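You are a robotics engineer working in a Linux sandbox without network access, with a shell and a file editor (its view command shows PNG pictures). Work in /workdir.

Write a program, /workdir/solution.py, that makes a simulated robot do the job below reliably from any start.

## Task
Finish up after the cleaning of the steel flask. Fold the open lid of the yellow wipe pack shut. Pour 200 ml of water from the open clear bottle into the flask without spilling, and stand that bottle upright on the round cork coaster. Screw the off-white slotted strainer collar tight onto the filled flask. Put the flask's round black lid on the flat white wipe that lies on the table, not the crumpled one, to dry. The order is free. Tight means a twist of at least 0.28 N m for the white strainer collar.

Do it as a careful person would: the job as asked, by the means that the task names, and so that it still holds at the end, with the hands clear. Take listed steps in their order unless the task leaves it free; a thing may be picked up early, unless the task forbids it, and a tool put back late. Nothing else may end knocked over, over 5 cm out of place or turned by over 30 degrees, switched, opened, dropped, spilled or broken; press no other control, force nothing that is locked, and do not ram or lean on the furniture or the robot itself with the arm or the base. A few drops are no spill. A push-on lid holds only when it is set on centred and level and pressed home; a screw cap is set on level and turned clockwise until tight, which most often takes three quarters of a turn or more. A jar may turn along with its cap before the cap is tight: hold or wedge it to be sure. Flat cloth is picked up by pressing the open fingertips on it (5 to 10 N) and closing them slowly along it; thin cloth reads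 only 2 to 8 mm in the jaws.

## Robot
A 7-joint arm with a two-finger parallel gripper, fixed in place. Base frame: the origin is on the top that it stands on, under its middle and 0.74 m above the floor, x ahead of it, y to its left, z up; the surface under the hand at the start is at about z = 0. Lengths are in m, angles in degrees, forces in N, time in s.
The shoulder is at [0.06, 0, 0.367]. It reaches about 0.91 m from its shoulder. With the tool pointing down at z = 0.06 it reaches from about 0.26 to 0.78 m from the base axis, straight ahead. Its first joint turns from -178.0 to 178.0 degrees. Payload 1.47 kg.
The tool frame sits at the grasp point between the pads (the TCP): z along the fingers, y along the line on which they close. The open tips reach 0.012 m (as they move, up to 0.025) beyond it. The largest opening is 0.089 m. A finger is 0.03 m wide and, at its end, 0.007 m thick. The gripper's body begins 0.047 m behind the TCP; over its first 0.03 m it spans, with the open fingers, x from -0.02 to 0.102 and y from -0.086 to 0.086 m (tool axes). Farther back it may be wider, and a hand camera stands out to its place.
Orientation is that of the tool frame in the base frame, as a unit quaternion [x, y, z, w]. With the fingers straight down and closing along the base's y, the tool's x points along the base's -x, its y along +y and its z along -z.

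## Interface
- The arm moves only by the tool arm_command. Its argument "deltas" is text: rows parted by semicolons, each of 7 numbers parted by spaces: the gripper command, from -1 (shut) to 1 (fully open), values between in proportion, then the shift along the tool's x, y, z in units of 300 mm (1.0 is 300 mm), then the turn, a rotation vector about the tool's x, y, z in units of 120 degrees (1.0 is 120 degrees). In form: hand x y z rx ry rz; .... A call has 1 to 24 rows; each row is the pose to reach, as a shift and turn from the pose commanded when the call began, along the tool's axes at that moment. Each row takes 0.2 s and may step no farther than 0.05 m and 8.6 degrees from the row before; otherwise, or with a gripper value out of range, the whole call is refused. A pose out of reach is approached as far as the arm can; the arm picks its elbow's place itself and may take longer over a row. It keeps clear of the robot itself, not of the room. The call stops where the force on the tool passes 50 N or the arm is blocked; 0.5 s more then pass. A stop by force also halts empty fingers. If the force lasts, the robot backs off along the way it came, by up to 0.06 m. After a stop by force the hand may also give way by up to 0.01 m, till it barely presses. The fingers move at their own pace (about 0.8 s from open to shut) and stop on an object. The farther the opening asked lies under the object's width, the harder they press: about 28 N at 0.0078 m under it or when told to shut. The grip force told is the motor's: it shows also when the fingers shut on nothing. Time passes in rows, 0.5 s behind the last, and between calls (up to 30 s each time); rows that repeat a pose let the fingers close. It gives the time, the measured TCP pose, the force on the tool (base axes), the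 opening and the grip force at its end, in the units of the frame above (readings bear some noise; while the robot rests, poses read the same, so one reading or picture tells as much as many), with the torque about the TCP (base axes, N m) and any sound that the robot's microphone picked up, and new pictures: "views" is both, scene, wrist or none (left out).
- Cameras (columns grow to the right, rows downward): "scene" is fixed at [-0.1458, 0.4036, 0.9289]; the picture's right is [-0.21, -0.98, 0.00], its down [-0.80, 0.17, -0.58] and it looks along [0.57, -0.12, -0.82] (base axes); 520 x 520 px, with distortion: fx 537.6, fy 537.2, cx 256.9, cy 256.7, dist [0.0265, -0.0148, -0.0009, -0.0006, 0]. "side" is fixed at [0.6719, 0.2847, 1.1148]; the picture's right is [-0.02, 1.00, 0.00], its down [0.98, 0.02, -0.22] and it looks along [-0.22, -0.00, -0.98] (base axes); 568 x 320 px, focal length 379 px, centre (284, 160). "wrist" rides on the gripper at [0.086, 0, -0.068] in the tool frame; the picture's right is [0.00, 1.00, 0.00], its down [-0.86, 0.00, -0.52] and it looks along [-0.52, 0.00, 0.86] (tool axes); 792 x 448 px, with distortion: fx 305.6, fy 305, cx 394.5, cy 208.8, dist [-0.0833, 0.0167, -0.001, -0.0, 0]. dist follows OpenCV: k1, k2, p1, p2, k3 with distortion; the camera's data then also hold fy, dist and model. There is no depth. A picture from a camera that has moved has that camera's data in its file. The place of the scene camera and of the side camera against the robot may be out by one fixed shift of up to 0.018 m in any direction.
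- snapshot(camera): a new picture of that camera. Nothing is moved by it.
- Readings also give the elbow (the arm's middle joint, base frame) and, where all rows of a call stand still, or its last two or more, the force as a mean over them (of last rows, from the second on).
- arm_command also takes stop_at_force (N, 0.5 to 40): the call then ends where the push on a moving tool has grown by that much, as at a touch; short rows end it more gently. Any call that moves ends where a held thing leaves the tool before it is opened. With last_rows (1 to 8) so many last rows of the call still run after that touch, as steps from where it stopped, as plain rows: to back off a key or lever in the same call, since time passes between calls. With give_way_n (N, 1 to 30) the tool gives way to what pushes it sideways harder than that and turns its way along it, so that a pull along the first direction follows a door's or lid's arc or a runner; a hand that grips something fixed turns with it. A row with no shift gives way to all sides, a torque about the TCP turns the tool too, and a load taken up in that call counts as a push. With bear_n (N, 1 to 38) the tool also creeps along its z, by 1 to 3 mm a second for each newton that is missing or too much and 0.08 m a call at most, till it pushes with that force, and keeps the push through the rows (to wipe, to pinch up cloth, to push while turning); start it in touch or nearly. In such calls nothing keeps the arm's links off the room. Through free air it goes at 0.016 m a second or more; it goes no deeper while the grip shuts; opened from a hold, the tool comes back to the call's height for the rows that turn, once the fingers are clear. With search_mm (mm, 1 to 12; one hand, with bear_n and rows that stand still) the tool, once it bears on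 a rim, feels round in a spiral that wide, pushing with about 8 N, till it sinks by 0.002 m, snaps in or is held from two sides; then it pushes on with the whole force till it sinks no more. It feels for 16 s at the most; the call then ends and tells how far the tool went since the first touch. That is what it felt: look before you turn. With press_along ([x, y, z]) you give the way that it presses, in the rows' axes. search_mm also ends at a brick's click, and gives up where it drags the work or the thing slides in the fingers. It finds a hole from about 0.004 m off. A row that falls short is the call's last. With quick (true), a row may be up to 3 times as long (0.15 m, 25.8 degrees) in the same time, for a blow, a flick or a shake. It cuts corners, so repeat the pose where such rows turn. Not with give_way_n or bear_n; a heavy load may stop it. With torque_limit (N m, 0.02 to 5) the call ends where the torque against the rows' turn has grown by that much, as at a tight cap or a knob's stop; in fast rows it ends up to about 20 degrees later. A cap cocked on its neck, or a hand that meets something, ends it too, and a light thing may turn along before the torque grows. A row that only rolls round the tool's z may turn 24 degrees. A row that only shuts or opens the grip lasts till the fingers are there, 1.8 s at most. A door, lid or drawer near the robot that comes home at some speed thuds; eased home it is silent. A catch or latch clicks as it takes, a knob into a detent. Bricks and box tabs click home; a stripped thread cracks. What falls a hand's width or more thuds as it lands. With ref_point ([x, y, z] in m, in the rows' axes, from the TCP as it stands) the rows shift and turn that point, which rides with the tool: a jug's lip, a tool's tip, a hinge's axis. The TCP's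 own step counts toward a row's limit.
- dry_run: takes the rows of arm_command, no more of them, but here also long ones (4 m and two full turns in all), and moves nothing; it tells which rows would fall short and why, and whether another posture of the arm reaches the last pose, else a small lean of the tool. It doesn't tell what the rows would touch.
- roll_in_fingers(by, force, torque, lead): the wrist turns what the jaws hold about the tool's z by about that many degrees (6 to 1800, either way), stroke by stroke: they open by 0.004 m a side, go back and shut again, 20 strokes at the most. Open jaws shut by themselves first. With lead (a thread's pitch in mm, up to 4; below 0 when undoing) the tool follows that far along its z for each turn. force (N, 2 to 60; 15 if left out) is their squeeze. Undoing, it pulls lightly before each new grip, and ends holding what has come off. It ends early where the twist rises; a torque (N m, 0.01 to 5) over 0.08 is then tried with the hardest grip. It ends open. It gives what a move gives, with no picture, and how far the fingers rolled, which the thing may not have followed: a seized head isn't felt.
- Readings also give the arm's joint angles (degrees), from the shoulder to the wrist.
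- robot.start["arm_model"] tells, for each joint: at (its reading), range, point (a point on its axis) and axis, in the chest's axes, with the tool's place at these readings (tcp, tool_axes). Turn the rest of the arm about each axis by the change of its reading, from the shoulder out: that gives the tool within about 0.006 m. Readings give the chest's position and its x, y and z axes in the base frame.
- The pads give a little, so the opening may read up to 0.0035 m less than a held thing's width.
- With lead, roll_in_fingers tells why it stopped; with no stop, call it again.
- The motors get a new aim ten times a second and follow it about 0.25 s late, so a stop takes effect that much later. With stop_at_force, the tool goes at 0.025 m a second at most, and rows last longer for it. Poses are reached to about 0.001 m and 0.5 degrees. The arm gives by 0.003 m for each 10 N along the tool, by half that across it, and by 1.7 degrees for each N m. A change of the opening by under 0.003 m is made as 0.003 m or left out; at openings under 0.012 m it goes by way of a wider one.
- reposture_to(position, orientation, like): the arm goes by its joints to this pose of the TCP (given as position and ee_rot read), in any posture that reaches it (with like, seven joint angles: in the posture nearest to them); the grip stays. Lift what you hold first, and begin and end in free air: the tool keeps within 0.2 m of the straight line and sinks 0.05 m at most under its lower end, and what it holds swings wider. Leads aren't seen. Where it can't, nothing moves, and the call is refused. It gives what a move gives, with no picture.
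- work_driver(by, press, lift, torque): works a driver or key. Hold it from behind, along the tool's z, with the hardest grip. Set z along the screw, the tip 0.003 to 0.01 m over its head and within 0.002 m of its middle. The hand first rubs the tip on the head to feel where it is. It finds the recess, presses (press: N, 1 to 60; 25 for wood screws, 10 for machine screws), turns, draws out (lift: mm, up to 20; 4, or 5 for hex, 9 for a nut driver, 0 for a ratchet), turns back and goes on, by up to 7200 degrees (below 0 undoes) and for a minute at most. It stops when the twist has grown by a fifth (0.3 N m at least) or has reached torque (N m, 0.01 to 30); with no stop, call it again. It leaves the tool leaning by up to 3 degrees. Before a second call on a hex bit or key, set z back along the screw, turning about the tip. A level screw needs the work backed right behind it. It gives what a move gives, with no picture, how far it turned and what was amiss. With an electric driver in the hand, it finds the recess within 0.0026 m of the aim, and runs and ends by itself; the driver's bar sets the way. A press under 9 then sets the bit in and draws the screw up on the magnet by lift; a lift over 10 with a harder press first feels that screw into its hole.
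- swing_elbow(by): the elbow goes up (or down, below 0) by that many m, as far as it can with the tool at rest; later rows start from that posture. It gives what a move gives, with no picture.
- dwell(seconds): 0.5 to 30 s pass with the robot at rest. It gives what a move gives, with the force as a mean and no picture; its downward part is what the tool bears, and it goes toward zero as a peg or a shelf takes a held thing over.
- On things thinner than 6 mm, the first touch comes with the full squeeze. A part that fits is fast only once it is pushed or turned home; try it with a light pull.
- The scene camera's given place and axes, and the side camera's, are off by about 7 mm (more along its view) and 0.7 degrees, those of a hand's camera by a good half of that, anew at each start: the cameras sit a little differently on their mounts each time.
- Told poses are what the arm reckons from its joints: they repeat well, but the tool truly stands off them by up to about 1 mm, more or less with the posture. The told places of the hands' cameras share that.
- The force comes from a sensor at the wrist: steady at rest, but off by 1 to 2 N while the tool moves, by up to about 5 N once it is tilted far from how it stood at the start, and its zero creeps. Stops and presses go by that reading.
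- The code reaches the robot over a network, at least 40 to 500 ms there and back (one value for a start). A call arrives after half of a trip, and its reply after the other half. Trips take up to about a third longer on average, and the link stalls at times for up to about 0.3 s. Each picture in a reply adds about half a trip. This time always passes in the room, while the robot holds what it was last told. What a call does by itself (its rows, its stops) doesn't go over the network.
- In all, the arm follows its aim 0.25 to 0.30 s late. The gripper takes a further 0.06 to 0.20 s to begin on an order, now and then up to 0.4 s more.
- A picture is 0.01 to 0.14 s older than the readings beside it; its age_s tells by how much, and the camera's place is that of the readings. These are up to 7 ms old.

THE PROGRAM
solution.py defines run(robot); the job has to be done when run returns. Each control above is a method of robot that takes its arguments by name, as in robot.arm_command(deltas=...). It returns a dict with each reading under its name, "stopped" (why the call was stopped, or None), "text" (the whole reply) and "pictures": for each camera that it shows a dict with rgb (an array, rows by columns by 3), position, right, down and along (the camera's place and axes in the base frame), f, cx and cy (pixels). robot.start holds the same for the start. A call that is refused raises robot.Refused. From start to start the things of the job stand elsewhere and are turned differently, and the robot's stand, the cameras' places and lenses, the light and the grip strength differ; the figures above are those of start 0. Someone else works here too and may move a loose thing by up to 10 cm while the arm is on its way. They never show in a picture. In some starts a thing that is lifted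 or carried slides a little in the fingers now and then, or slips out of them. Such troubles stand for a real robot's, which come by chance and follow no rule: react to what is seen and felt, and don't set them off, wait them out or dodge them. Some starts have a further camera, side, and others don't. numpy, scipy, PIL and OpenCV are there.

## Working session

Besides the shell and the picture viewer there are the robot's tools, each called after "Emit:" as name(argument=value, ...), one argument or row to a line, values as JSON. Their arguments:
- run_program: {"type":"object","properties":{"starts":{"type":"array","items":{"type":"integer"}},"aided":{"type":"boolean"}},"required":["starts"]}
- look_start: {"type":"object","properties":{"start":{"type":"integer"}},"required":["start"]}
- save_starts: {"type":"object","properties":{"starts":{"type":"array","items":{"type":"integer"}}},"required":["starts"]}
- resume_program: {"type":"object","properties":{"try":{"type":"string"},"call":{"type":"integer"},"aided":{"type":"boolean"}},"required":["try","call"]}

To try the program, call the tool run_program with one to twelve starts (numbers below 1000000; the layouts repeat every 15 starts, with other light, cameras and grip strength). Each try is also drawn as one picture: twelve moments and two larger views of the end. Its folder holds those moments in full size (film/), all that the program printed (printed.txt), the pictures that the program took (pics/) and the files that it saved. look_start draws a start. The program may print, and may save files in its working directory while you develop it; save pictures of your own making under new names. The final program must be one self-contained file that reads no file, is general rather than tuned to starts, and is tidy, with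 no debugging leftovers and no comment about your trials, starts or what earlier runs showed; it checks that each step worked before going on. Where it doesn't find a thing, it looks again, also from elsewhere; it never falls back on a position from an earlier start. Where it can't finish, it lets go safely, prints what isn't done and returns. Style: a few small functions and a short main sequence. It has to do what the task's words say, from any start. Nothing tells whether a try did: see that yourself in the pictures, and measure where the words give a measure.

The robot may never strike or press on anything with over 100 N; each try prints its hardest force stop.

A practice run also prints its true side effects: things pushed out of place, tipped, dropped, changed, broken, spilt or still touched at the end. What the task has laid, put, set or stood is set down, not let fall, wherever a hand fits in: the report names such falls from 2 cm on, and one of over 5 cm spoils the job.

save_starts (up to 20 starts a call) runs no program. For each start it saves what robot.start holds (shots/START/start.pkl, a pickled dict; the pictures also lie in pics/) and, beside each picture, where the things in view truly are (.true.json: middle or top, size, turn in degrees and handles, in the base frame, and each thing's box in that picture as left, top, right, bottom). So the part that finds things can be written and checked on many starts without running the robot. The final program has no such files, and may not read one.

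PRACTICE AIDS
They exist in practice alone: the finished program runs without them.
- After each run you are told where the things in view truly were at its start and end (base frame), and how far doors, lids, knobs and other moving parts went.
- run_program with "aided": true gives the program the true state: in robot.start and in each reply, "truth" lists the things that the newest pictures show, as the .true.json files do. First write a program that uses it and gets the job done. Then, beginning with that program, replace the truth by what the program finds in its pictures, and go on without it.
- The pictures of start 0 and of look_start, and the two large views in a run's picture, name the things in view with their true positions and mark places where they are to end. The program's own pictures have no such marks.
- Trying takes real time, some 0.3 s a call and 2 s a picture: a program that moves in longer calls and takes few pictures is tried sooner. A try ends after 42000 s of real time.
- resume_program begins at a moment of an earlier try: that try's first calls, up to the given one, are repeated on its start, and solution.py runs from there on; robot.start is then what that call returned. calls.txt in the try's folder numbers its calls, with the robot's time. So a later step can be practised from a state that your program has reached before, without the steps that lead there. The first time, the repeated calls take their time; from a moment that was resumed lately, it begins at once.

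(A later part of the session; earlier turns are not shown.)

Emit:
run_program(
  starts=[144,145,146,147,148,149,150,152,153,155,157,158],
)

```text
start 144: the program ran to its end; ended at 1007 s after 642 calls; force stops 0; side effects: none; picture: runs/038_start144/film.png
truly, at the start (base frame, m): wipe pack lid middle [0.49, -0.56, 0.345], turned to 115.0 degrees (shut 0.0, open 150.0); water bottle middle [0.441, -0.202, 0.36], turned -45.0 degrees; steel flask middle [0.533, -0.261, 0.377], turned -158.0 degrees; coaster middle [0.888, -0.234, 0.273], turned -49.0 degrees; black flask lid middle [0.396, -0.336, 0.283], turned -94.0 degrees; folded wipe middle [0.292, -0.226, 0.271], its own corners [[0.292, -0.135, 0.27], [0.383, -0.272, 0.27], [0.327, -0.298, 0.27], [0.291, -0.142, 0.271]], 63% lying open; battery cover middle [0.388, -0.017, 0.303], turned -30.0 degrees; flat remote channel up key middle [0.339, -0.013, 0.284], slid to -0.0 (shut 0.0, open 0.001); blue bottle cap middle [0.633, -0.193, 0.429], turned -45.0 degrees; rounded remote control middle [0.429, -0.04, 0.295], turned -30.0 degrees; flat remote control middle [0.383, -0.027, 0.277], turned -37.0 degrees
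truly, at the end (base frame, m): wipe pack lid middle [0.452, -0.544, 0.32], turned to -0.0 degrees (shut 0.0, open 150.0); water bottle middle [0.886, -0.233, 0.366], turned 3.0 degrees; steel flask middle [0.533, -0.261, 0.377], turned -165.0 degrees; coaster middle [0.888, -0.234, 0.273], turned -49.0 degrees; black flask lid middle [0.295, -0.224, 0.283], turned -11.0 degrees; folded wipe middle [0.293, -0.226, 0.27], its own corners [[0.289, -0.135, 0.27], [0.387, -0.267, 0.27], [0.332, -0.296, 0.27], [0.289, -0.142, 0.271]], 63% lying open; white strainer collar middle [0.533, -0.261, 0.484], turned 49.0 degrees; blue bottle cap middle [0.633, -0.193, 0.429], turned -45.0 degrees; used toothpick middle [0.28, -0.354, 0.271], turned -69.0 degrees; crumpled wipe middle [0.278, -0.432, 0.278], its own corners [[0.215, -0.402, 0.275], [0.255, -0.481, 0.28], [0.348, -0.472, 0.279], [0.23, -0.363, 0.273]], 51% lying open; frosted bottle middle [0.633, -0.193, 0.352], turned -45.0 degrees; battery cover middle [0.388, -0.017, 0.303], turned -30.0 degrees; rounded remote control middle [0.429, -0.04, 0.295], turned -30.0 degrees
truly, parts that move: wipe pack lid turns from 0 (shut) to 150 (open) degrees: 115 at the start, -0 to 115 on the way, -0 at the end; flat remote channel up key slides from 0 (shut) to 1 (open) mm: -0 at the start, -0 to -0 on the way, -0 at the end; flat remote power key slides from 0 (shut) to 1 (open) mm: -0 at the start, -0 to -0 on the way, -0 at the end; flat remote number six key slides from 0 (shut) to 1 (open) mm: -0 at the start, -0 to -0 on the way, -0 at the end; flat remote number nine key slides from 0 (shut) to 1 (open) mm: -0 at the start, -0 to -0 on the way, -0 at the end; flat remote brighter key slides from 0 (shut) to 1 (open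) mm: -0 at the start, -0 to -0 on the way, -0 at the end; flat remote channel down key slides from 0 (shut) to 1 (open) mm: -0 at the start, -0 to -0 on the way, -0 at the end; flat remote number three key slides from 0 (shut) to 1 (open) mm: -0 at the start, -0 to -0 on the way, -0 at the end
The flask got 208 ml and its collar 0.35 N m.

start 145: the program ran to its end; ended at 1039 s after 655 calls; force stops 0; side effects: none; picture: runs/038_start145/film.png
truly, at the start (base frame, m): wipe pack lid middle [0.693, 0.1, 0.345], turned to 115.0 degrees (shut 0.0, open 150.0); water bottle middle [0.404, 0.319, 0.36], turned 0.0 degrees; steel flask middle [0.506, 0.341, 0.377], turned 168.0 degrees; coaster middle [0.73, 0.444, 0.273], turned 147.0 degrees; black flask lid middle [0.48, 0.15, 0.283], turned 0.0 degrees; folded wipe middle [0.316, 0.196, 0.271], its own corners [[0.252, 0.261, 0.27], [0.414, 0.228, 0.27], [0.392, 0.17, 0.27], [0.256, 0.255, 0.271]], 63% lying open; used toothpick middle [0.398, 0.097, 0.271], turned -24.0 degrees
truly, at the end (base frame, m): wipe pack lid middle [0.655, 0.085, 0.32], turned to -0.0 degrees (shut 0.0, open 150.0); water bottle middle [0.73, 0.446, 0.366], turned 71.0 degrees; steel flask middle [0.506, 0.341, 0.377], turned 165.0 degrees; coaster middle [0.73, 0.444, 0.273], turned 147.0 degrees; black flask lid middle [0.317, 0.203, 0.283], turned -17.0 degrees; folded wipe middle [0.316, 0.196, 0.27], its own corners [[0.252, 0.26, 0.27], [0.414, 0.229, 0.27], [0.393, 0.17, 0.27], [0.257, 0.254, 0.271]], 63% lying open; white strainer collar middle [0.506, 0.341, 0.484], turned 146.0 degrees; used toothpick middle [0.398, 0.097, 0.271], turned -24.0 degrees; crumpled wipe middle [0.452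, 0.041, 0.278], its own corners [[0.386, 0.018, 0.275], [0.471, -0.01, 0.28], [0.53, 0.063, 0.279], [0.369, 0.056, 0.273]], 51% lying open; blue bottle cap middle [0.534, 0.461, 0.429], turned 0.0 degrees; fresh wipe middle [0.652, 0.084, 0.294], its own corners [[0.599, 0.138, 0.293], [0.651, 0.008, 0.293], [0.687, 0.022, 0.294], [0.634, 0.152, 0.294]], 43% lying open; wet wipe pack middle [0.656, 0.085, 0.296], turned -68.0 degrees
truly, parts that move: wipe pack lid turns from 0 (shut) to 150 (open) degrees: 115 at the start, -0 to 115 on the way, -0 at the end; flat remote number three key slides from 0 (shut) to 1 (open) mm: -0 at the start, -0 to -0 on the way, -0 at the end; flat remote number six key slides from 0 (shut) to 1 (open) mm: -0 at the start, -0 to -0 on the way, -0 at the end; flat remote power key slides from 0 (shut) to 1 (open) mm: -0 at the start, -0 to -0 on the way, -0 at the end; flat remote number nine key slides from 0 (shut) to 1 (open) mm: -0 at the start, -0 to -0 on the way, -0 at the end; flat remote brighter key slides from 0 (shut) to 1 (open) mm: -0 at the start, -0 to -0 on the way, -0 at the end; flat remote channel up key slides from 0 (shut) to 1 (open) mm: -0 at the start, -0 to -0 on the way, -0 at the end; flat remote channel down key slides from 0 (shut) to 1 (open) mm: -0 at the start, -0 to -0 on the way, -0 at the end
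The flask got 209 ml and its collar 0.37 N m.

start 146: the program ran to its end; ended at 1182 s after 655 calls; force stops 0; side effects: none; picture: runs/038_start146/film.png
truly, at the start (base frame, m): wipe pack lid middle [0.571, 0.419, 0.075], turned to 115.0 degrees (shut 0.0, open 150.0); water bottle middle [0.504, -0.012, 0.09], turned 137.0 degrees; steel flask middle [0.556, 0.165, 0.107], turned -161.0 degrees; coaster middle [0.145, 0.342, 0.003], turned -129.0 degrees; black flask lid middle [0.67, 0.235, 0.013], turned -75.0 degrees; folded wipe middle [0.769, 0.085, 0.001], its own corners [[0.769, -0.006, 0.0], [0.677, 0.131, 0.0], [0.734, 0.157, 0.0], [0.77, 0.001, 0.001]], 63% lying open; blue bottle cap middle [0.428, 0.052, 0.159], turned 135.0 degrees
truly, at the end (base frame, m): wipe pack lid middle [0.609, 0.403, 0.05], turned to -0.0 degrees (shut 0.0, open 150.0); water bottle middle [0.148, 0.339, 0.096], turned -140.0 degrees; steel flask middle [0.558, 0.166, 0.107], turned -164.0 degrees; coaster middle [0.145, 0.342, 0.003], turned -129.0 degrees; black flask lid middle [0.767, 0.082, 0.013], turned -101.0 degrees; folded wipe middle [0.767, 0.084, 0.0], its own corners [[0.771, -0.007, 0.0], [0.674, 0.126, 0.0], [0.729, 0.154, 0.0], [0.772, 0.0, 0.001]], 63% lying open; blue bottle cap middle [0.428, 0.052, 0.159], turned 135.0 degrees; white strainer collar middle [0.558, 0.166, 0.214], turned -13.0 degrees; frosted bottle middle [0.428, 0.052, 0.082], turned 135.0 degrees; white bottle cap middle [0.41, -0.085, 0.009], turned 135.0 degrees; new toothpick middle [0.294, -0.107, 0.002], turned 155.0 degrees; new toothpick middle [0.291, -0.111, 0.002], turned 156.0 degrees; new toothpick middle [0.291, -0.117, 0.002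], turned 155.0 degrees; new toothpick middle [0.287, -0.121, 0.002], turned 154.0 degrees; toothpick tray middle [0.286, -0.124, 0.005], turned 155.0 degrees; new toothpick middle [0.284, -0.126, 0.002], turned 156.0 degrees
truly, parts that move: wipe pack lid turns from 0 (shut) to 150 (open) degrees: 115 at the start, -0 to 115 on the way, -0 at the end; flat remote power key slides from 0 (shut) to 1 (open) mm: -0 at the start, -0 to -0 on the way, -0 at the end; flat remote number three key slides from 0 (shut) to 1 (open) mm: -0 at the start, -0 to -0 on the way, -0 at the end; flat remote number six key slides from 0 (shut) to 1 (open) mm: -0 at the start, -0 to -0 on the way, -0 at the end; flat remote number nine key slides from 0 (shut) to 1 (open) mm: -0 at the start, -0 to -0 on the way, -0 at the end; flat remote brighter key slides from 0 (shut) to 1 (open) mm: -0 at the start, -0 to -0 on the way, -0 at the end; flat remote channel up key slides from 0 (shut) to 1 (open) mm: -0 at the start, -0 to -0 on the way, -0 at the end; flat remote number two key slides from 0 (shut) to 1 (open) mm: -0 at the start, -0 to -0 on the way, -0 at the end
The flask got 214 ml and its collar 0.37 N m.

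start 147: the program ran to its end; ended at 1514 s after 815 calls; force stops 0; side effects: spilled 6 ml or g; something was spilt; picture: runs/038_start147/film.png
truly, at the start (base frame, m): wipe pack lid middle [0.571, 0.49, 0.075], turned to 115.0 degrees (shut 0.0, open 150.0); water bottle middle [0.62, 0.131, 0.09], turned 135.0 degrees; steel flask middle [0.499, 0.175, 0.107], turned 142.0 degrees; coaster middle [0.211, 0.368, 0.003], turned -28.0 degrees; black flask lid middle [0.686, 0.304, 0.013], turned 135.0 degrees; folded wipe middle [0.769, 0.155, 0.001], its own corners [[0.769, 0.065, 0.0], [0.677, 0.202, 0.0], [0.734, 0.228, 0.0], [0.77, 0.072, 0.001]], 63% lying open
truly, at the end (base frame, m): wipe pack lid middle [0.608, 0.474, 0.05], turned to -0.0 degrees (shut 0.0, open 150.0); water bottle middle [0.211, 0.367, 0.096], turned -149.0 degrees; steel flask middle [0.498, 0.175, 0.107], turned 138.0 degrees; coaster middle [0.211, 0.368, 0.003], turned -28.0 degrees; black flask lid middle [0.761, 0.153, 0.013], turned -146.0 degrees; folded wipe middle [0.77, 0.156, 0.0], its own corners [[0.77, 0.065, 0.0], [0.677, 0.201, 0.0], [0.734, 0.228, 0.0], [0.771, 0.072, 0.001]], 63% lying open; white strainer collar middle [0.498, 0.175, 0.214], turned -69.0 degrees; blue bottle cap middle [0.428, 0.123, 0.159], turned 135.0 degrees; frosted bottle middle [0.428, 0.123, 0.082], turned 135.0 degrees; white bottle cap middle [0.41, -0.014, 0.009], turned 135.0 degrees; new toothpick middle [0.294, -0.036, 0.002], turned 155.0 degrees; new toothpick middle [0.291, -0.041, 0.002], turned 156.0 degrees; new toothpick middle [0.291, -0.046, 0.002], turned 155.0 degrees; new toothpick middle [0.287, -0.051, 0.002], turned 154.0 degrees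; toothpick tray middle [0.286, -0.053, 0.005], turned 155.0 degrees; new toothpick middle [0.284, -0.055, 0.002], turned 156.0 degrees
truly, parts that move: wipe pack lid turns from 0 (shut) to 150 (open) degrees: 115 at the start, -0 to 115 on the way, -0 at the end; flat remote power key slides from 0 (shut) to 1 (open) mm: -0 at the start, -0 to -0 on the way, -0 at the end; flat remote number three key slides from 0 (shut) to 1 (open) mm: -0 at the start, -0 to -0 on the way, -0 at the end; flat remote number six key slides from 0 (shut) to 1 (open) mm: -0 at the start, -0 to -0 on the way, -0 at the end; flat remote number nine key slides from 0 (shut) to 1 (open) mm: -0 at the start, -0 to -0 on the way, -0 at the end; flat remote brighter key slides from 0 (shut) to 1 (open) mm: -0 at the start, -0 to -0 on the way, -0 at the end; flat remote number two key slides from 0 (shut) to 1 (open) mm: -0 at the start, -0 to -0 on the way, -0 at the end
Trouble (put the black lid on the flat wipe): the lid is not where it was
The flask got 205 ml and its collar 0.37 N m.

start 148: the program ran to its end; ended at 1017 s after 671 calls; force stops 0; side effects: none; picture: runs/038_start148/film.png
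truly, at the start (base frame, m): wipe pack lid middle [0.535, 0.454, 0.075], turned to 115.0 degrees (shut 0.0, open 150.0); water bottle middle [0.468, 0.143, 0.09], turned 111.0 degrees; steel flask middle [0.557, 0.204, 0.107], turned -129.0 degrees; coaster middle [0.033, 0.301, 0.003], turned -112.0 degrees; black flask lid middle [0.644, 0.274, 0.013], turned 140.0 degrees; folded wipe middle [0.734, 0.12, 0.001], its own corners [[0.734, 0.029, 0.0], [0.642, 0.166, 0.0], [0.698, 0.192, 0.0], [0.735, 0.037, 0.001]], 63% lying open; blue bottle cap middle [0.392, 0.087, 0.159], turned 135.0 degrees; frosted bottle middle [0.392, 0.087, 0.082], turned 135.0 degrees
truly, at the end (base frame, m): wipe pack lid middle [0.573, 0.439, 0.05], turned to -0.0 degrees (shut 0.0, open 150.0); water bottle middle [0.036, 0.3, 0.096], turned -146.0 degrees; steel flask middle [0.553, 0.197, 0.107], turned -161.0 degrees; coaster middle [0.033, 0.301, 0.003], turned -112.0 degrees; black flask lid middle [0.732, 0.118, 0.013], turned 140.0 degrees; folded wipe middle [0.733, 0.12, 0.0], its own corners [[0.735, 0.029, 0.0], [0.641, 0.164, 0.0], [0.697, 0.192, 0.0], [0.736, 0.036, 0.001]], 63% lying open; blue bottle cap middle [0.392, 0.087, 0.159], turned 135.0 degrees; white strainer collar middle [0.553, 0.197, 0.214], turned -83.0 degrees; frosted bottle middle [0.392, 0.087, 0.082], turned 135.0 degrees; white bottle cap middle [0.375, -0.049, 0.009], turned 135.0 degrees; new toothpick middle [0.259, -0.072, 0.002], turned 155.0 degrees; new toothpick middle [0.256, -0.076, 0.002], turned 156.0 degrees; new toothpick middle [0.255, -0.082, 0.002], turned 155.0 degrees; new toothpick middle [0.252, -0.086, 0.002], turned 154.0 degrees; toothpick tray middle [0.251,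 -0.088, 0.005], turned 155.0 degrees; new toothpick middle [0.249, -0.09, 0.002], turned 156.0 degrees
truly, parts that move: wipe pack lid turns from 0 (shut) to 150 (open) degrees: 115 at the start, -0 to 115 on the way, -0 at the end; flat remote power key slides from 0 (shut) to 1 (open) mm: -0 at the start, -0 to -0 on the way, -0 at the end; flat remote number three key slides from 0 (shut) to 1 (open) mm: -0 at the start, -0 to -0 on the way, -0 at the end; flat remote number six key slides from 0 (shut) to 1 (open) mm: -0 at the start, -0 to -0 on the way, -0 at the end; flat remote number nine key slides from 0 (shut) to 1 (open) mm: -0 at the start, -0 to -0 on the way, -0 at the end; flat remote brighter key slides from 0 (shut) to 1 (open) mm: -0 at the start, -0 to -0 on the way, -0 at the end; flat remote channel up key slides from 0 (shut) to 1 (open) mm: -0 at the start, -0 to -0 on the way, -0 at the end; flat remote channel down key slides from 0 (shut) to 1 (open) mm: -0 at the start, -0 to -0 on the way, -0 at the end
The flask got 192 ml and its collar 0.34 N m.

start 149: the program ran to its end; ended at 1112 s after 677 calls; force stops 0; side effects: none; picture: runs/038_start149/film.png
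truly, at the start (base frame, m): wipe pack lid middle [0.606, 0.454, 0.075], turned to 115.0 degrees (shut 0.0, open 150.0); water bottle middle [0.686, 0.075, 0.09], turned -45.0 degrees; steel flask middle [0.597, 0.165, 0.107], turned 104.0 degrees; coaster middle [0.159, 0.368, 0.003], turned 16.0 degrees; black flask lid middle [0.721, 0.246, 0.013], turned 44.0 degrees; folded wipe middle [0.805, 0.12, 0.001], its own corners [[0.804, 0.029, 0.0], [0.713, 0.166, 0.0], [0.769, 0.192, 0.0], [0.805, 0.036, 0.001]], 63% lying open
truly, at the end (base frame, m): wipe pack lid middle [0.643, 0.438, 0.05], turned to -0.0 degrees (shut 0.0, open 150.0); water bottle middle [0.163, 0.367, 0.096], turned 117.0 degrees; steel flask middle [0.592, 0.159, 0.107], turned 98.0 degrees; coaster middle [0.159, 0.368, 0.003], turned 16.0 degrees; black flask lid middle [0.799, 0.117, 0.013], turned 137.0 degrees; folded wipe middle [0.805, 0.12, 0.0], its own corners [[0.805, 0.029, 0.0], [0.713, 0.166, 0.0], [0.769, 0.192, 0.0], [0.806, 0.036, 0.001]], 63% lying open; blue bottle cap middle [0.463, 0.087, 0.159], turned 135.0 degrees; white strainer collar middle [0.592, 0.159, 0.214], turned -88.0 degrees; frosted bottle middle [0.463, 0.087, 0.082], turned 135.0 degrees; white bottle cap middle [0.445, -0.05, 0.009], turned 135.0 degrees; new toothpick middle [0.33, -0.072, 0.002], turned 155.0 degrees; new toothpick middle [0.327, -0.076, 0.002], turned 156.0 degrees; new toothpick middle [0.326, -0.082, 0.002], turned 155.0 degrees; new toothpick middle [0.323, -0.086, 0.002], turned 154.0 degrees; toothpick tray middle [0.322, -0.088, 0.005], turned 155.0 degrees; new toothpick middle [0.32, -0.09, 0.002], turned 156.0 degrees
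truly, parts that move: wipe pack lid turns from 0 (shut) to 150 (open) degrees: 115 at the start, -0 to 115 on the way, -0 at the end; flat remote power key slides from 0 (shut) to 1 (open) mm: -0 at the start, -0 to -0 on the way, -0 at the end; flat remote number three key slides from 0 (shut) to 1 (open) mm: -0 at the start, -0 to -0 on the way, -0 at the end; flat remote number six key slides from 0 (shut) to 1 (open) mm: -0 at the start, -0 to -0 on the way, -0 at the end; flat remote number nine key slides from 0 (shut) to 1 (open) mm: -0 at the start, -0 to -0 on the way, -0 at the end; flat remote brighter key slides from 0 (shut) to 1 (open) mm: -0 at the start, -0 to -0 on the way, -0 at the end; flat remote channel up key slides from 0 (shut) to 1 (open) mm: -0 at the start, -0 to -0 on the way, -0 at the end; flat remote mute key slides from 0 (shut) to 1 (open) mm: -0 at the start, -0 to -0 on the way, -0 at the end
The flask got 202 ml and its collar 0.34 N m.

start 150: the program ran to its end; ended at 1099 s after 660 calls; force stops 0; side effects: none; picture: runs/038_start150/film.png
truly, at the start (base frame, m): wipe pack lid middle [0.571, 0.49, 0.075], turned to 115.0 degrees (shut 0.0, open 150.0); water bottle middle [0.62, 0.131, 0.09], turned 135.0 degrees; steel flask middle [0.519, 0.188, 0.107], turned -4.0 degrees; coaster middle [0.198, 0.331, 0.003], turned 127.0 degrees; black flask lid middle [0.686, 0.304, 0.013], turned 135.0 degrees; folded wipe middle [0.769, 0.155, 0.001], its own corners [[0.769, 0.065, 0.0], [0.677, 0.202, 0.0], [0.734, 0.228, 0.0], [0.77, 0.072, 0.001]], 63% lying open
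truly, at the end (base frame, m): wipe pack lid middle [0.608, 0.474, 0.05], turned to -0.0 degrees (shut 0.0, open 150.0); water bottle middle [0.2, 0.331, 0.096], turned -143.0 degrees; steel flask middle [0.518, 0.187, 0.107], turned -11.0 degrees; coaster middle [0.198, 0.331, 0.003], turned 127.0 degrees; black flask lid middle [0.765, 0.152, 0.013], turned 73.0 degrees; folded wipe middle [0.77, 0.156, 0.0], its own corners [[0.772, 0.065, 0.0], [0.678, 0.2, 0.0], [0.734, 0.227, 0.0], [0.772, 0.072, 0.001]], 63% lying open; blue bottle cap middle [0.428, 0.123, 0.159], turned 135.0 degrees; white strainer collar middle [0.518, 0.187, 0.214], turned -18.0 degrees; frosted bottle middle [0.428, 0.123, 0.082], turned 135.0 degrees; white bottle cap middle [0.41, -0.014, 0.009], turned 135.0 degrees; new toothpick middle [0.294, -0.036, 0.002], turned 155.0 degrees; new toothpick middle [0.291, -0.041, 0.002], turned 156.0 degrees; new toothpick middle [0.291, -0.046, 0.002], turned 155.0 degrees; new toothpick middle [0.287, -0.051, 0.002], turned 154.0 degrees; toothpick tray middle [0.286, -0.053, 0.005], turned 155.0 degrees; new toothpick middle [0.284, -0.055, 0.002], turned 156.0 degrees
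truly, parts that move: wipe pack lid turns from 0 (shut) to 150 (open) degrees: 115 at the start, -0 to 115 on the way, -0 at the end; flat remote number six key slides from 0 (shut) to 1 (open) mm: -0 at the start, -0 to -0 on the way, -0 at the end; flat remote number nine key slides from 0 (shut) to 1 (open) mm: -0 at the start, -0 to -0 on the way, -0 at the end; flat remote number three key slides from 0 (shut) to 1 (open) mm: -0 at the start, -0 to -0 on the way, -0 at the end; flat remote brighter key slides from 0 (shut) to 1 (open) mm: -0 at the start, -0 to -0 on the way, -0 at the end; flat remote channel up key slides from 0 (shut) to 1 (open) mm: -0 at the start, -0 to -0 on the way, -0 at the end; flat remote mute key slides from 0 (shut) to 1 (open) mm: -0 at the start, -0 to -0 on the way, -0 at the end; flat remote channel down key slides from 0 (shut) to 1 (open) mm: -0 at the start, -0 to -0 on the way, -0 at the end
The flask got 202 ml and its collar 0.36 N m.

start 152: the program ran to its end; ended at 1090 s after 639 calls; force stops 0; side effects: none; picture: runs/038_start152/film.png
truly, at the start (base frame, m): wipe pack lid middle [0.561, -0.419, 0.345], turned to 115.0 degrees (shut 0.0, open 150.0); water bottle middle [0.537, -0.075, 0.36], turned 134.0 degrees; steel flask middle [0.598, -0.142, 0.377], turned -136.0 degrees; coaster middle [0.94, -0.048, 0.273], turned 169.0 degrees; black flask lid middle [0.458, -0.211, 0.283], turned -110.0 degrees; folded wipe middle [0.362, -0.085, 0.271], its own corners [[0.362, 0.006, 0.27], [0.454, -0.131, 0.27], [0.398, -0.157, 0.27], [0.361, -0.001, 0.271]], 63% lying open; used toothpick middle [0.351, -0.212, 0.271], turned -69.0 degrees; crumpled wipe middle [0.349, -0.291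, 0.278], its own corners [[0.286, -0.26, 0.275], [0.326, -0.34, 0.28], [0.419, -0.33, 0.279], [0.301, -0.221, 0.273]], 51% lying open
truly, at the end (base frame, m): wipe pack lid middle [0.523, -0.403, 0.32], turned to -0.0 degrees (shut 0.0, open 150.0); water bottle middle [0.942, -0.048, 0.366], turned 177.0 degrees; steel flask middle [0.599, -0.141, 0.377], turned -140.0 degrees; coaster middle [0.94, -0.048, 0.273], turned 169.0 degrees; black flask lid middle [0.367, -0.081, 0.283], turned -71.0 degrees; folded wipe middle [0.365, -0.084, 0.27], its own corners [[0.362, 0.007, 0.27], [0.458, -0.127, 0.27], [0.402, -0.155, 0.27], [0.361, 0.0, 0.271]], 63% lying open; white strainer collar middle [0.599, -0.141, 0.484], turned 97.0 degrees; blue bottle cap middle [0.704, -0.052, 0.429], turned -45.0 degrees; used toothpick middle [0.351, -0.212, 0.271], turned -69.0 degrees; crumpled wipe middle [0.349, -0.291, 0.278], its own corners [[0.286, -0.26, 0.275], [0.326, -0.34, 0.28], [0.419, -0.33, 0.279], [0.301, -0.221, 0.273]], 51% lying open; fresh wipe middle [0.521, -0.402, 0.294], its own corners [[0.521, -0.326, 0.293], [0.466, -0.455, 0.293], [0.501, -0.47, 0.294], [0.556, -0.341, 0.294]], 43% lying open
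truly, parts that move: wipe pack lid turns from 0 (shut) to 150 (open) degrees: 115 at the start, -0 to 115 on the way, -0 at the end; flat remote power key slides from 0 (shut) to 1 (open) mm: -0 at the start, -0 to -0 on the way, -0 at the end; flat remote number three key slides from 0 (shut) to 1 (open) mm: -0 at the start, -0 to -0 on the way, -0 at the end; flat remote number six key slides from 0 (shut) to 1 (open) mm: -0 at the start, -0 to -0 on the way, -0 at the end; flat remote number nine key slides from 0 (shut) to 1 (open) mm: -0 at the start, -0 to -0 on the way, -0 at the end; flat remote brighter key slides from 0 (shut) to 1 (open) mm: -0 at the start, -0 to -0 on the way, -0 at the end; flat remote channel up key slides from 0 (shut) to 1 (open) mm: -0 at the start, -0 to -0 on the way, -0 at the end
The flask got 194 ml and its collar 0.36 N m.

start 153: the program ran to its end; ended at 1013 s after 650 calls; force stops 0; side effects: none; picture: runs/038_start153/film.png
truly, at the start (base frame, m): wipe pack lid middle [0.571, 0.49, 0.075], turned to 115.0 degrees (shut 0.0, open 150.0); water bottle middle [0.62, 0.131, 0.09], turned 135.0 degrees; steel flask middle [0.602, 0.243, 0.107], turned -31.0 degrees; coaster middle [0.217, 0.469, 0.003], turned -40.0 degrees; black flask lid middle [0.692, 0.319, 0.013], turned 15.0 degrees; folded wipe middle [0.769, 0.155, 0.001], its own corners [[0.769, 0.065, 0.0], [0.677, 0.202, 0.0], [0.734, 0.228, 0.0], [0.77, 0.072, 0.001]], 63% lying open
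truly, at the end (base frame, m): wipe pack lid middle [0.608, 0.474, 0.05], turned to -0.0 degrees (shut 0.0, open 150.0); water bottle middle [0.218, 0.468, 0.096], turned -172.0 degrees; steel flask middle [0.602, 0.243, 0.107], turned -34.0 degrees; coaster middle [0.217, 0.469, 0.003], turned -40.0 degrees; black flask lid middle [0.757, 0.152, 0.013], turned 99.0 degrees; folded wipe middle [0.767, 0.157, 0.0], its own corners [[0.77, 0.066, 0.0], [0.674, 0.2, 0.0], [0.73, 0.228, 0.0], [0.77, 0.073, 0.001]], 63% lying open; blue bottle cap middle [0.428, 0.123, 0.159], turned 135.0 degrees; white strainer collar middle [0.602, 0.243, 0.214], turned -52.0 degrees; frosted bottle middle [0.428, 0.123, 0.082], turned 135.0 degrees; white bottle cap middle [0.41, -0.014, 0.009], turned 135.0 degrees; new toothpick middle [0.294, -0.036, 0.002], turned 155.0 degrees
truly, parts that move: wipe pack lid turns from 0 (shut) to 150 (open) degrees: 115 at the start, -0 to 115 on the way, -0 at the end; flat remote power key slides from 0 (shut) to 1 (open) mm: -0 at the start, -0 to -0 on the way, -0 at the end; flat remote number three key slides from 0 (shut) to 1 (open) mm: -0 at the start, -0 to -0 on the way, -0 at the end; flat remote number six key slides from 0 (shut) to 1 (open) mm: -0 at the start, -0 to -0 on the way, -0 at the end; flat remote number nine key slides from 0 (shut) to 1 (open) mm: -0 at the start, -0 to -0 on the way, -0 at the end; flat remote brighter key slides from 0 (shut) to 1 (open) mm: -0 at the start, -0 to -0 on the way, -0 at the end; flat remote number two key slides from 0 (shut) to 1 (open) mm: -0 at the start, -0 to -0 on the way, -0 at the end; flat remote channel up key slides from 0 (shut) to 1 (open) mm: -0 at the start, -0 to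 -0 on the way, -0 at the end
The flask got 197 ml and its collar 0.39 N m.

start 155: the program ran to its end; ended at 1238 s after 652 calls; force stops 0; side effects: none; picture: runs/038_start155/film.png
truly, at the start (base frame, m): wipe pack lid middle [0.571, 0.49, 0.075], turned to 115.0 degrees (shut 0.0, open 150.0); water bottle middle [0.572, 0.136, 0.09], turned 40.0 degrees; steel flask middle [0.581, 0.252, 0.107], turned -127.0 degrees; coaster middle [0.044, 0.287, 0.003], turned 39.0 degrees; black flask lid middle [0.686, 0.304, 0.013], turned 135.0 degrees; folded wipe middle [0.769, 0.155, 0.001], its own corners [[0.769, 0.065, 0.0], [0.677, 0.202, 0.0], [0.734, 0.228, 0.0], [0.77, 0.072, 0.001]], 63% lying open
truly, at the end (base frame, m): wipe pack lid middle [0.608, 0.474, 0.05], turned to -0.0 degrees (shut 0.0, open 150.0); water bottle middle [0.047, 0.287, 0.096], turned 131.0 degrees; steel flask middle [0.579, 0.25, 0.107], turned -132.0 degrees; coaster middle [0.044, 0.287, 0.003], turned 39.0 degrees; black flask lid middle [0.765, 0.153, 0.013], turned -1.0 degrees; folded wipe middle [0.768, 0.155, 0.0], its own corners [[0.77, 0.064, 0.0], [0.675, 0.199, 0.0], [0.73, 0.226, 0.0], [0.77, 0.071, 0.001]], 63% lying open; blue bottle cap middle [0.428, 0.123, 0.159], turned 135.0 degrees; white strainer collar middle [0.579, 0.25, 0.214], turned -83.0 degrees; frosted bottle middle [0.428, 0.123, 0.082], turned 135.0 degrees; white bottle cap middle [0.41, -0.014, 0.009], turned 135.0 degrees; new toothpick middle [0.294, -0.036, 0.002], turned 155.0 degrees; new toothpick middle [0.291, -0.041, 0.002], turned 156.0 degrees; new toothpick middle [0.291, -0.046, 0.002], turned 155.0 degrees; new toothpick middle [0.287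, -0.051, 0.002], turned 154.0 degrees; toothpick tray middle [0.286, -0.053, 0.005], turned 155.0 degrees; new toothpick middle [0.284, -0.055, 0.002], turned 156.0 degrees
truly, parts that move: wipe pack lid turns from 0 (shut) to 150 (open) degrees: 115 at the start, -0 to 115 on the way, -0 at the end; flat remote number six key slides from 0 (shut) to 1 (open) mm: -0 at the start, -0 to -0 on the way, -0 at the end; flat remote brighter key slides from 0 (shut) to 1 (open) mm: -0 at the start, -0 to -0 on the way, -0 at the end; flat remote power key slides from 0 (shut) to 1 (open) mm: -0 at the start, -0 to -0 on the way, -0 at the end; flat remote number nine key slides from 0 (shut) to 1 (open) mm: -0 at the start, -0 to -0 on the way, -0 at the end; flat remote number three key slides from 0 (shut) to 1 (open) mm: -0 at the start, -0 to -0 on the way, -0 at the end; flat remote number two key slides from 0 (shut) to 1 (open) mm: -0 at the start, -0 to -0 on the way, -0 at the end; flat remote number five key slides from 0 (shut) to 1 (open) mm: -0 at the start, -0 to -0 on the way, -0 at the end
The flask got 209 ml and its collar 0.35 N m.

start 157: the program ran to its end; ended at 1227 s after 738 calls; force stops 0; side effects: none; picture: runs/038_start157/film.png
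truly, at the start (base frame, m): wipe pack lid middle [0.631, -0.348, 0.345], turned to 115.0 degrees (shut 0.0, open 150.0); water bottle middle [0.582, 0.011, 0.36], turned -45.0 degrees; steel flask middle [0.647, -0.05, 0.377], turned 35.0 degrees; coaster middle [0.903, -0.077, 0.273], turned -84.0 degrees; black flask lid middle [0.506, -0.14, 0.283], turned -131.0 degrees; folded wipe middle [0.433, -0.014, 0.271], its own corners [[0.433, 0.077, 0.27], [0.525, -0.06, 0.27], [0.468, -0.086, 0.27], [0.432, 0.07, 0.271]], 63% lying open; used toothpick middle [0.421, -0.142, 0.271], turned -69.0 degrees
truly, at the end (base frame, m): wipe pack lid middle [0.594, -0.332, 0.32], turned to -0.0 degrees (shut 0.0, open 150.0); water bottle middle [0.907, -0.073, 0.365], turned 62.0 degrees; steel flask middle [0.646, -0.05, 0.377], turned 47.0 degrees; coaster middle [0.903, -0.077, 0.273], turned -84.0 degrees; black flask lid middle [0.436, -0.013, 0.283], turned -136.0 degrees; folded wipe middle [0.434, -0.014, 0.27], its own corners [[0.434, 0.077, 0.27], [0.525, -0.06, 0.27], [0.469, -0.086, 0.27], [0.433, 0.07, 0.271]], 63% lying open; white strainer collar middle [0.646, -0.05, 0.484], turned 118.0 degrees; used toothpick middle [0.421, -0.142, 0.271], turned -69.0 degrees; crumpled wipe middle [0.42, -0.22, 0.278], its own corners [[0.357, -0.19, 0.275], [0.396, -0.269, 0.28], [0.49, -0.26, 0.279], [0.371, -0.151, 0.273]], 51% lying open
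truly, parts that move: wipe pack lid turns from 0 (shut) to 150 (open) degrees: 115 at the start, -0 to 115 on the way, -0 at the end; flat remote number nine key slides from 0 (shut) to 1 (open) mm: -0 at the start, -0 to -0 on the way, -0 at the end; flat remote brighter key slides from 0 (shut) to 1 (open) mm: -0 at the start, -0 to -0 on the way, -0 at the end; flat remote number six key slides from 0 (shut) to 1 (open) mm: -0 at the start, -0 to -0 on the way, -0 at the end; flat remote number three key slides from 0 (shut) to 1 (open) mm: -0 at the start, -0 to -0 on the way, -0 at the end; flat remote power key slides from 0 (shut) to 1 (open) mm: -0 at the start, -0 to -0 on the way, -0 at the end; flat remote channel up key slides from 0 (shut) to 1 (open) mm: -0 at the start, -0 to -0 on the way, -0 at the end; flat remote channel down key slides from 0 (shut) to 1 (open) mm: -0 at the start, -0 to -0 on the way, -0 at the end
The flask got 199 ml and its collar 0.34 N m.

start 158: the program ran to its end; ended at 1463 s after 750 calls; force stops 0; side effects: none; picture: runs/038_start158/film.png
truly, at the start (base frame, m): wipe pack lid middle [0.693, 0.1, 0.345], turned to 115.0 degrees (shut 0.0, open 150.0); water bottle middle [0.435, 0.315, 0.36], turned -179.0 degrees; steel flask middle [0.665, 0.411, 0.377], turned 172.0 degrees; coaster middle [0.808, 0.434, 0.273], turned 77.0 degrees; black flask lid middle [0.506, 0.155, 0.283], turned 94.0 degrees; folded wipe middle [0.316, 0.196, 0.271], its own corners [[0.252, 0.261, 0.27], [0.414, 0.228, 0.27], [0.392, 0.17, 0.27], [0.256, 0.255, 0.271]], 63% lying open; used toothpick middle [0.398, 0.097, 0.271], turned -24.0 degrees
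truly, at the end (base frame, m): wipe pack lid middle [0.655, 0.085, 0.32], turned to -0.0 degrees (shut 0.0, open 150.0); water bottle middle [0.808, 0.433, 0.366], turned 125.0 degrees; steel flask middle [0.665, 0.412, 0.377], turned 127.0 degrees; coaster middle [0.808, 0.434, 0.273], turned 77.0 degrees; black flask lid middle [0.317, 0.2, 0.283], turned 34.0 degrees; folded wipe middle [0.317, 0.196, 0.271], its own corners [[0.255, 0.262, 0.27], [0.416, 0.225, 0.27], [0.393, 0.168, 0.27], [0.259, 0.256, 0.271]], 63% lying open; crumpled wipe middle [0.452, 0.041, 0.278], its own corners [[0.386, 0.018, 0.275], [0.471, -0.01, 0.28], [0.53, 0.063, 0.279], [0.369, 0.056, 0.273]], 51% lying open; used toothpick middle [0.398, 0.097, 0.271], turned -24.0 degrees; white strainer collar middle [0.665, 0.412, 0.484], turned -115.0 degrees; blue bottle cap middle [0.534, 0.461, 0.429], turned 0.0 degrees; fresh wipe middle [0.652, 0.084, 0.294], its own corners [[0.599, 0.138, 0.293], [0.651, 0.008, 0.293], [0.687, 0.022, 0.294], [0.634, 0.152, 0.294]], 43% lying open; wet wipe pack middle [0.656, 0.085, 0.296], turned -68.0 degrees
truly, parts that move: wipe pack lid turns from 0 (shut) to 150 (open) degrees: 115 at the start, -0 to 115 on the way, -0 at the end; flat remote power key slides from 0 (shut) to 1 (open) mm: -0 at the start, -0 to -0 on the way, -0 at the end; flat remote number three key slides from 0 (shut) to 1 (open) mm: -0 at the start, -0 to -0 on the way, -0 at the end; flat remote number six key slides from 0 (shut) to 1 (open) mm: -0 at the start, -0 to -0 on the way, -0 at the end; flat remote number nine key slides from 0 (shut) to 1 (open) mm: -0 at the start, -0 to -0 on the way, -0 at the end; flat remote brighter key slides from 0 (shut) to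 1 (open) mm: -0 at the start, -0 to -0 on the way, -0 at the end; flat remote channel up key slides from 0 (shut) to 1 (open) mm: -0 at the start, -0 to -0 on the way, -0 at the end
The flask got 201 ml and its collar 0.39 N m.
```

```bash
cd /workdir
ls runs/038_start147/pics | grep png | tr '\n' ' '; echo; ls runs/038_start147/film; awk '{printf "%s:%s:%s ", $1,$2,substr($4,1,3)} NR%12==0{print ""}' runs/038_start147/calls.txt | sed -n 17,40p; cat mont.py
```

```text
000_scene.png 000_side.png 000_wrist.png 010_wrist.png 016_wrist.png 021_wrist.png 027_wrist.png 037_wrist.png 042_wrist.png 051_wrist.png 057_wrist.png 064_wrist.png 069_wrist.png 078_wrist.png 083_wrist.png 089_wrist.png 095_wrist.png 101_wrist.png 105_wrist.png 112_wrist.png 145_wrist.png 149_wrist.png 155_wrist.png 162_wrist.png 167_wrist.png 172_wrist.png 178_wrist.png 270_wrist.png 276_wrist.png 279_wrist.png 283_wrist.png 297_wrist.png 391_wrist.png 396_wrist.png 400_wrist.png 403_wrist.png 416_wrist.png 508_wrist.png 512_wrist.png 517_wrist.png 524_wrist.png 529_wrist.png 533_wrist.png 538_wrist.png 560_wrist.png 564_wrist.png 569_wrist.png 575_wrist.png 580_wrist.png 584_wrist.png 589_wrist.png 601_wrist.png 605_wrist.png 612_wrist.png 617_wrist.png 622_wrist.png 626_wrist.png 635_wrist.png 654_wrist.png 658_wrist.png 663_wrist.png 668_wrist.png 673_wrist.png 677_wrist.png 685_wrist.png 693_wrist.png 705_wrist.png 709_wrist.png 714_wrist.png 721_wrist.png 726_wrist.png 730_wrist.png 739_wrist.png 743_wrist.png 802_wrist.png 806_wrist.png 852_wrist.png 856_wrist.png 863_wrist.png 868_wrist.png 873_wrist.png 877_wrist.png 
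00_0s.png
01_53s.png
02_87s.png
03_161s.png
04_228s.png
05_363s.png
06_499s.png
07_722s.png
08_845s.png
09_1057s.png
10_1234s.png
11_1514s.png
193:353.3:arm 194:354.6:arm 195:355.9:arm 196:357.3:dwe 197:358.6:arm 198:360.0:dwe 199:361.2:arm 200:362.6:dwe 201:364.5:arm 202:366.0:arm 203:367.2:arm 204:368.6:dwe 
205:369.9:arm 206:371.2:dwe 207:372.5:arm 208:373.9:dwe 209:375.2:arm 210:376.6:dwe 211:377.9:arm 212:379.3:dwe 213:380.6:arm 214:382.0:dwe 215:384.3:arm 216:386.1:arm 
217:387.4:arm 218:388.7:arm 219:390.1:dwe 220:391.3:arm 221:392.7:dwe 222:394.0:arm 223:395.3:dwe 224:397.4:arm 225:398.9:arm 226:403.8:arm 227:408.3:arm 228:412.8:arm 
229:416.3:arm 230:419.8:arm 231:421.1:dwe 232:421.5:sna 233:425.4:arm 234:428.1:arm 235:429.9:arm 236:431.3:dwe 237:431.7:sna 238:433.8:arm 239:435.1:dwe 240:435.5:sna 
241:441.1:arm 242:446.0:arm 243:447.4:dwe 244:447.8:sna 245:452.7:arm 246:458.6:dwe 247:461.1:arm 248:463.3:arm 249:466.0:arm 250:469.1:arm 251:472.5:arm 252:476.1:arm 
253:480.7:arm 254:485.1:arm 255:486.5:dwe 256:486.9:sna 257:492.8:arm 258:495.4:arm 259:496.9:arm 260:498.8:arm 261:500.7:arm 262:502.0:arm 263:503.4:dwe 264:504.7:arm 
265:506.1:dwe 266:507.6:arm 267:508.9:dwe 268:511.0:arm 269:512.5:arm 270:513.8:arm 271:515.2:dwe 272:516.4:arm 273:517.9:dwe 274:519.1:arm 275:520.5:dwe 276:521.8:arm 
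277:523.2:dwe 278:524.5:arm 279:525.8:dwe 280:527.1:arm 281:528.5:dwe 282:530.6:arm 283:532.6:arm 284:533.9:arm 285:535.3:arm 286:536.6:dwe 287:537.9:arm 288:539.3:dwe 
289:540.6:arm 290:542.0:dwe 291:543.9:arm 292:545.3:arm 293:546.6:arm 294:548.0:dwe 295:549.2:arm 296:550.6:dwe 297:551.9:arm 298:553.3:dwe 299:554.5:arm 300:555.9:dwe 
301:557.2:arm 302:558.6:dwe 303:559.9:arm 304:561.2:dwe 305:563.5:arm 306:565.4:arm 307:566.6:arm 308:567.9:arm 309:569.3:dwe 310:570.6:arm 311:571.9:dwe 312:573.2:arm 
313:574.6:dwe 314:576.9:arm 315:578.4:arm 316:579.7:arm 317:581.1:dwe 318:582.4:arm 319:583.8:dwe 320:585.1:arm 321:586.5:dwe 322:587.8:arm 323:589.1:dwe 324:590.4:arm 
325:591.7:dwe 326:593.0:arm 327:594.3:dwe 328:596.7:arm 329:598.6:arm 330:599.9:arm 331:601.2:arm 332:602.6:dwe 333:603.8:arm 334:605.2:dwe 335:606.4:arm 336:607.8:dwe 
337:609.6:arm 338:611.1:arm 339:616.0:arm 340:620.5:arm 341:624.9:arm 342:628.4:arm 343:631.9:arm 344:633.3:dwe 345:633.8:sna 346:637.5:arm 347:640.1:arm 348:643.2:arm 
349:644.6:dwe 350:645.0:sna 351:647.0:arm 352:648.4:dwe 353:648.8:sna 354:652.9:arm 355:654.3:dwe 356:654.7:sna 357:657.4:arm 358:663.3:dwe 359:665.7:arm 360:668.0:arm 
361:670.9:arm 362:673.9:arm 363:677.4:arm 364:681.0:arm 365:685.4:arm 366:689.9:arm 367:691.3:dwe 368:691.6:sna 369:697.3:arm 370:699.9:arm 371:701.8:arm 372:703.2:arm 
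373:704.5:arm 374:705.9:dwe 375:707.1:arm 376:708.5:dwe 377:709.8:arm 378:711.1:dwe 379:713.0:arm 380:714.5:arm 381:715.9:arm 382:717.2:dwe 383:718.5:arm 384:719.9:dwe 
385:721.2:arm 386:722.5:dwe 387:723.7:arm 388:725.2:dwe 389:726.5:arm 390:727.8:dwe 391:729.0:arm 392:730.5:dwe 393:732.6:arm 394:734.5:arm 395:735.7:arm 396:737.0:arm 
397:738.5:dwe 398:739.8:arm 399:741.1:dwe 400:742.5:arm 401:743.8:dwe 402:745.8:arm 403:747.3:arm 404:748.6:arm 405:749.9:dwe 406:751.2:arm 407:752.6:dwe 408:754.0:arm 
409:755.4:dwe 410:756.6:arm 411:758.0:dwe 412:759.4:arm 413:760.7:dwe 414:762.0:arm 415:763.3:dwe 416:765.5:arm 417:767.4:arm 418:768.6:arm 419:770.0:arm 420:771.3:dwe 
421:772.6:arm 422:774.0:dwe 423:775.2:arm 424:776.6:dwe 425:778.5:arm 426:780.0:arm 427:781.3:arm 428:782.7:dwe 429:784.0:arm 430:785.4:dwe 431:786.6:arm 432:788.0:dwe 
433:789.3:arm 434:790.7:dwe 435:791.9:arm 436:793.3:dwe 437:794.6:arm 438:796.0:dwe 439:798.1:arm 440:800.1:arm 441:801.3:arm 442:802.6:arm 443:804.0:dwe 444:805.3:arm 
445:806.6:dwe 446:807.9:arm 447:809.3:dwe 448:811.0:arm 449:812.7:arm 450:815.2:arm 451:817.8:rep 452:820.1:rep 453:822.4:rep 454:824.8:rep 455:826.1:arm 456:827.4:dwe 
457:827.7:sna 458:829.7:rep 459:831.1:arm 460:832.5:dwe 461:832.8:sna 462:835.3:rep 463:837.3:rep 464:838.6:arm 465:839.9:dwe 466:840.2:sna 467:842.5:rep 468:844.6:rep 
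469:846.5:rep 470:847.8:arm 471:849.1:dwe 472:849.5:sna 473:852.1:rep 474:854.2:rep 475:855.5:arm 476:856.8:dwe 477:857.1:sna 478:859.1:rep 479:860.5:arm 480:861.8:dwe 
import sys, numpy as np
from PIL import Image
def mont(files,out,cols=2,scale=1.0):
    ims=[Image.open(f).convert('RGB') if isinstance(f,str) else Image.fromarray(f) for f in files]
    ims=[i.resize((int(i.width*scale),int(i.height*scale)),Image.LANCZOS) for i in ims]
    w=max(i.width for i in ims);h=max(i.height for i in ims)
    M=Image.new('RGB',(w*cols,h*((len(ims)+cols-1)//cols)))
    for k,i in enumerate(ims): M.paste(i,(k%cols*w,k//cols*h))
    M.save(out)
if __name__=='__main__':
    mont(sys.argv[4:],sys.argv[1],int(sys.argv[2]),float(sys.argv[3]))
```

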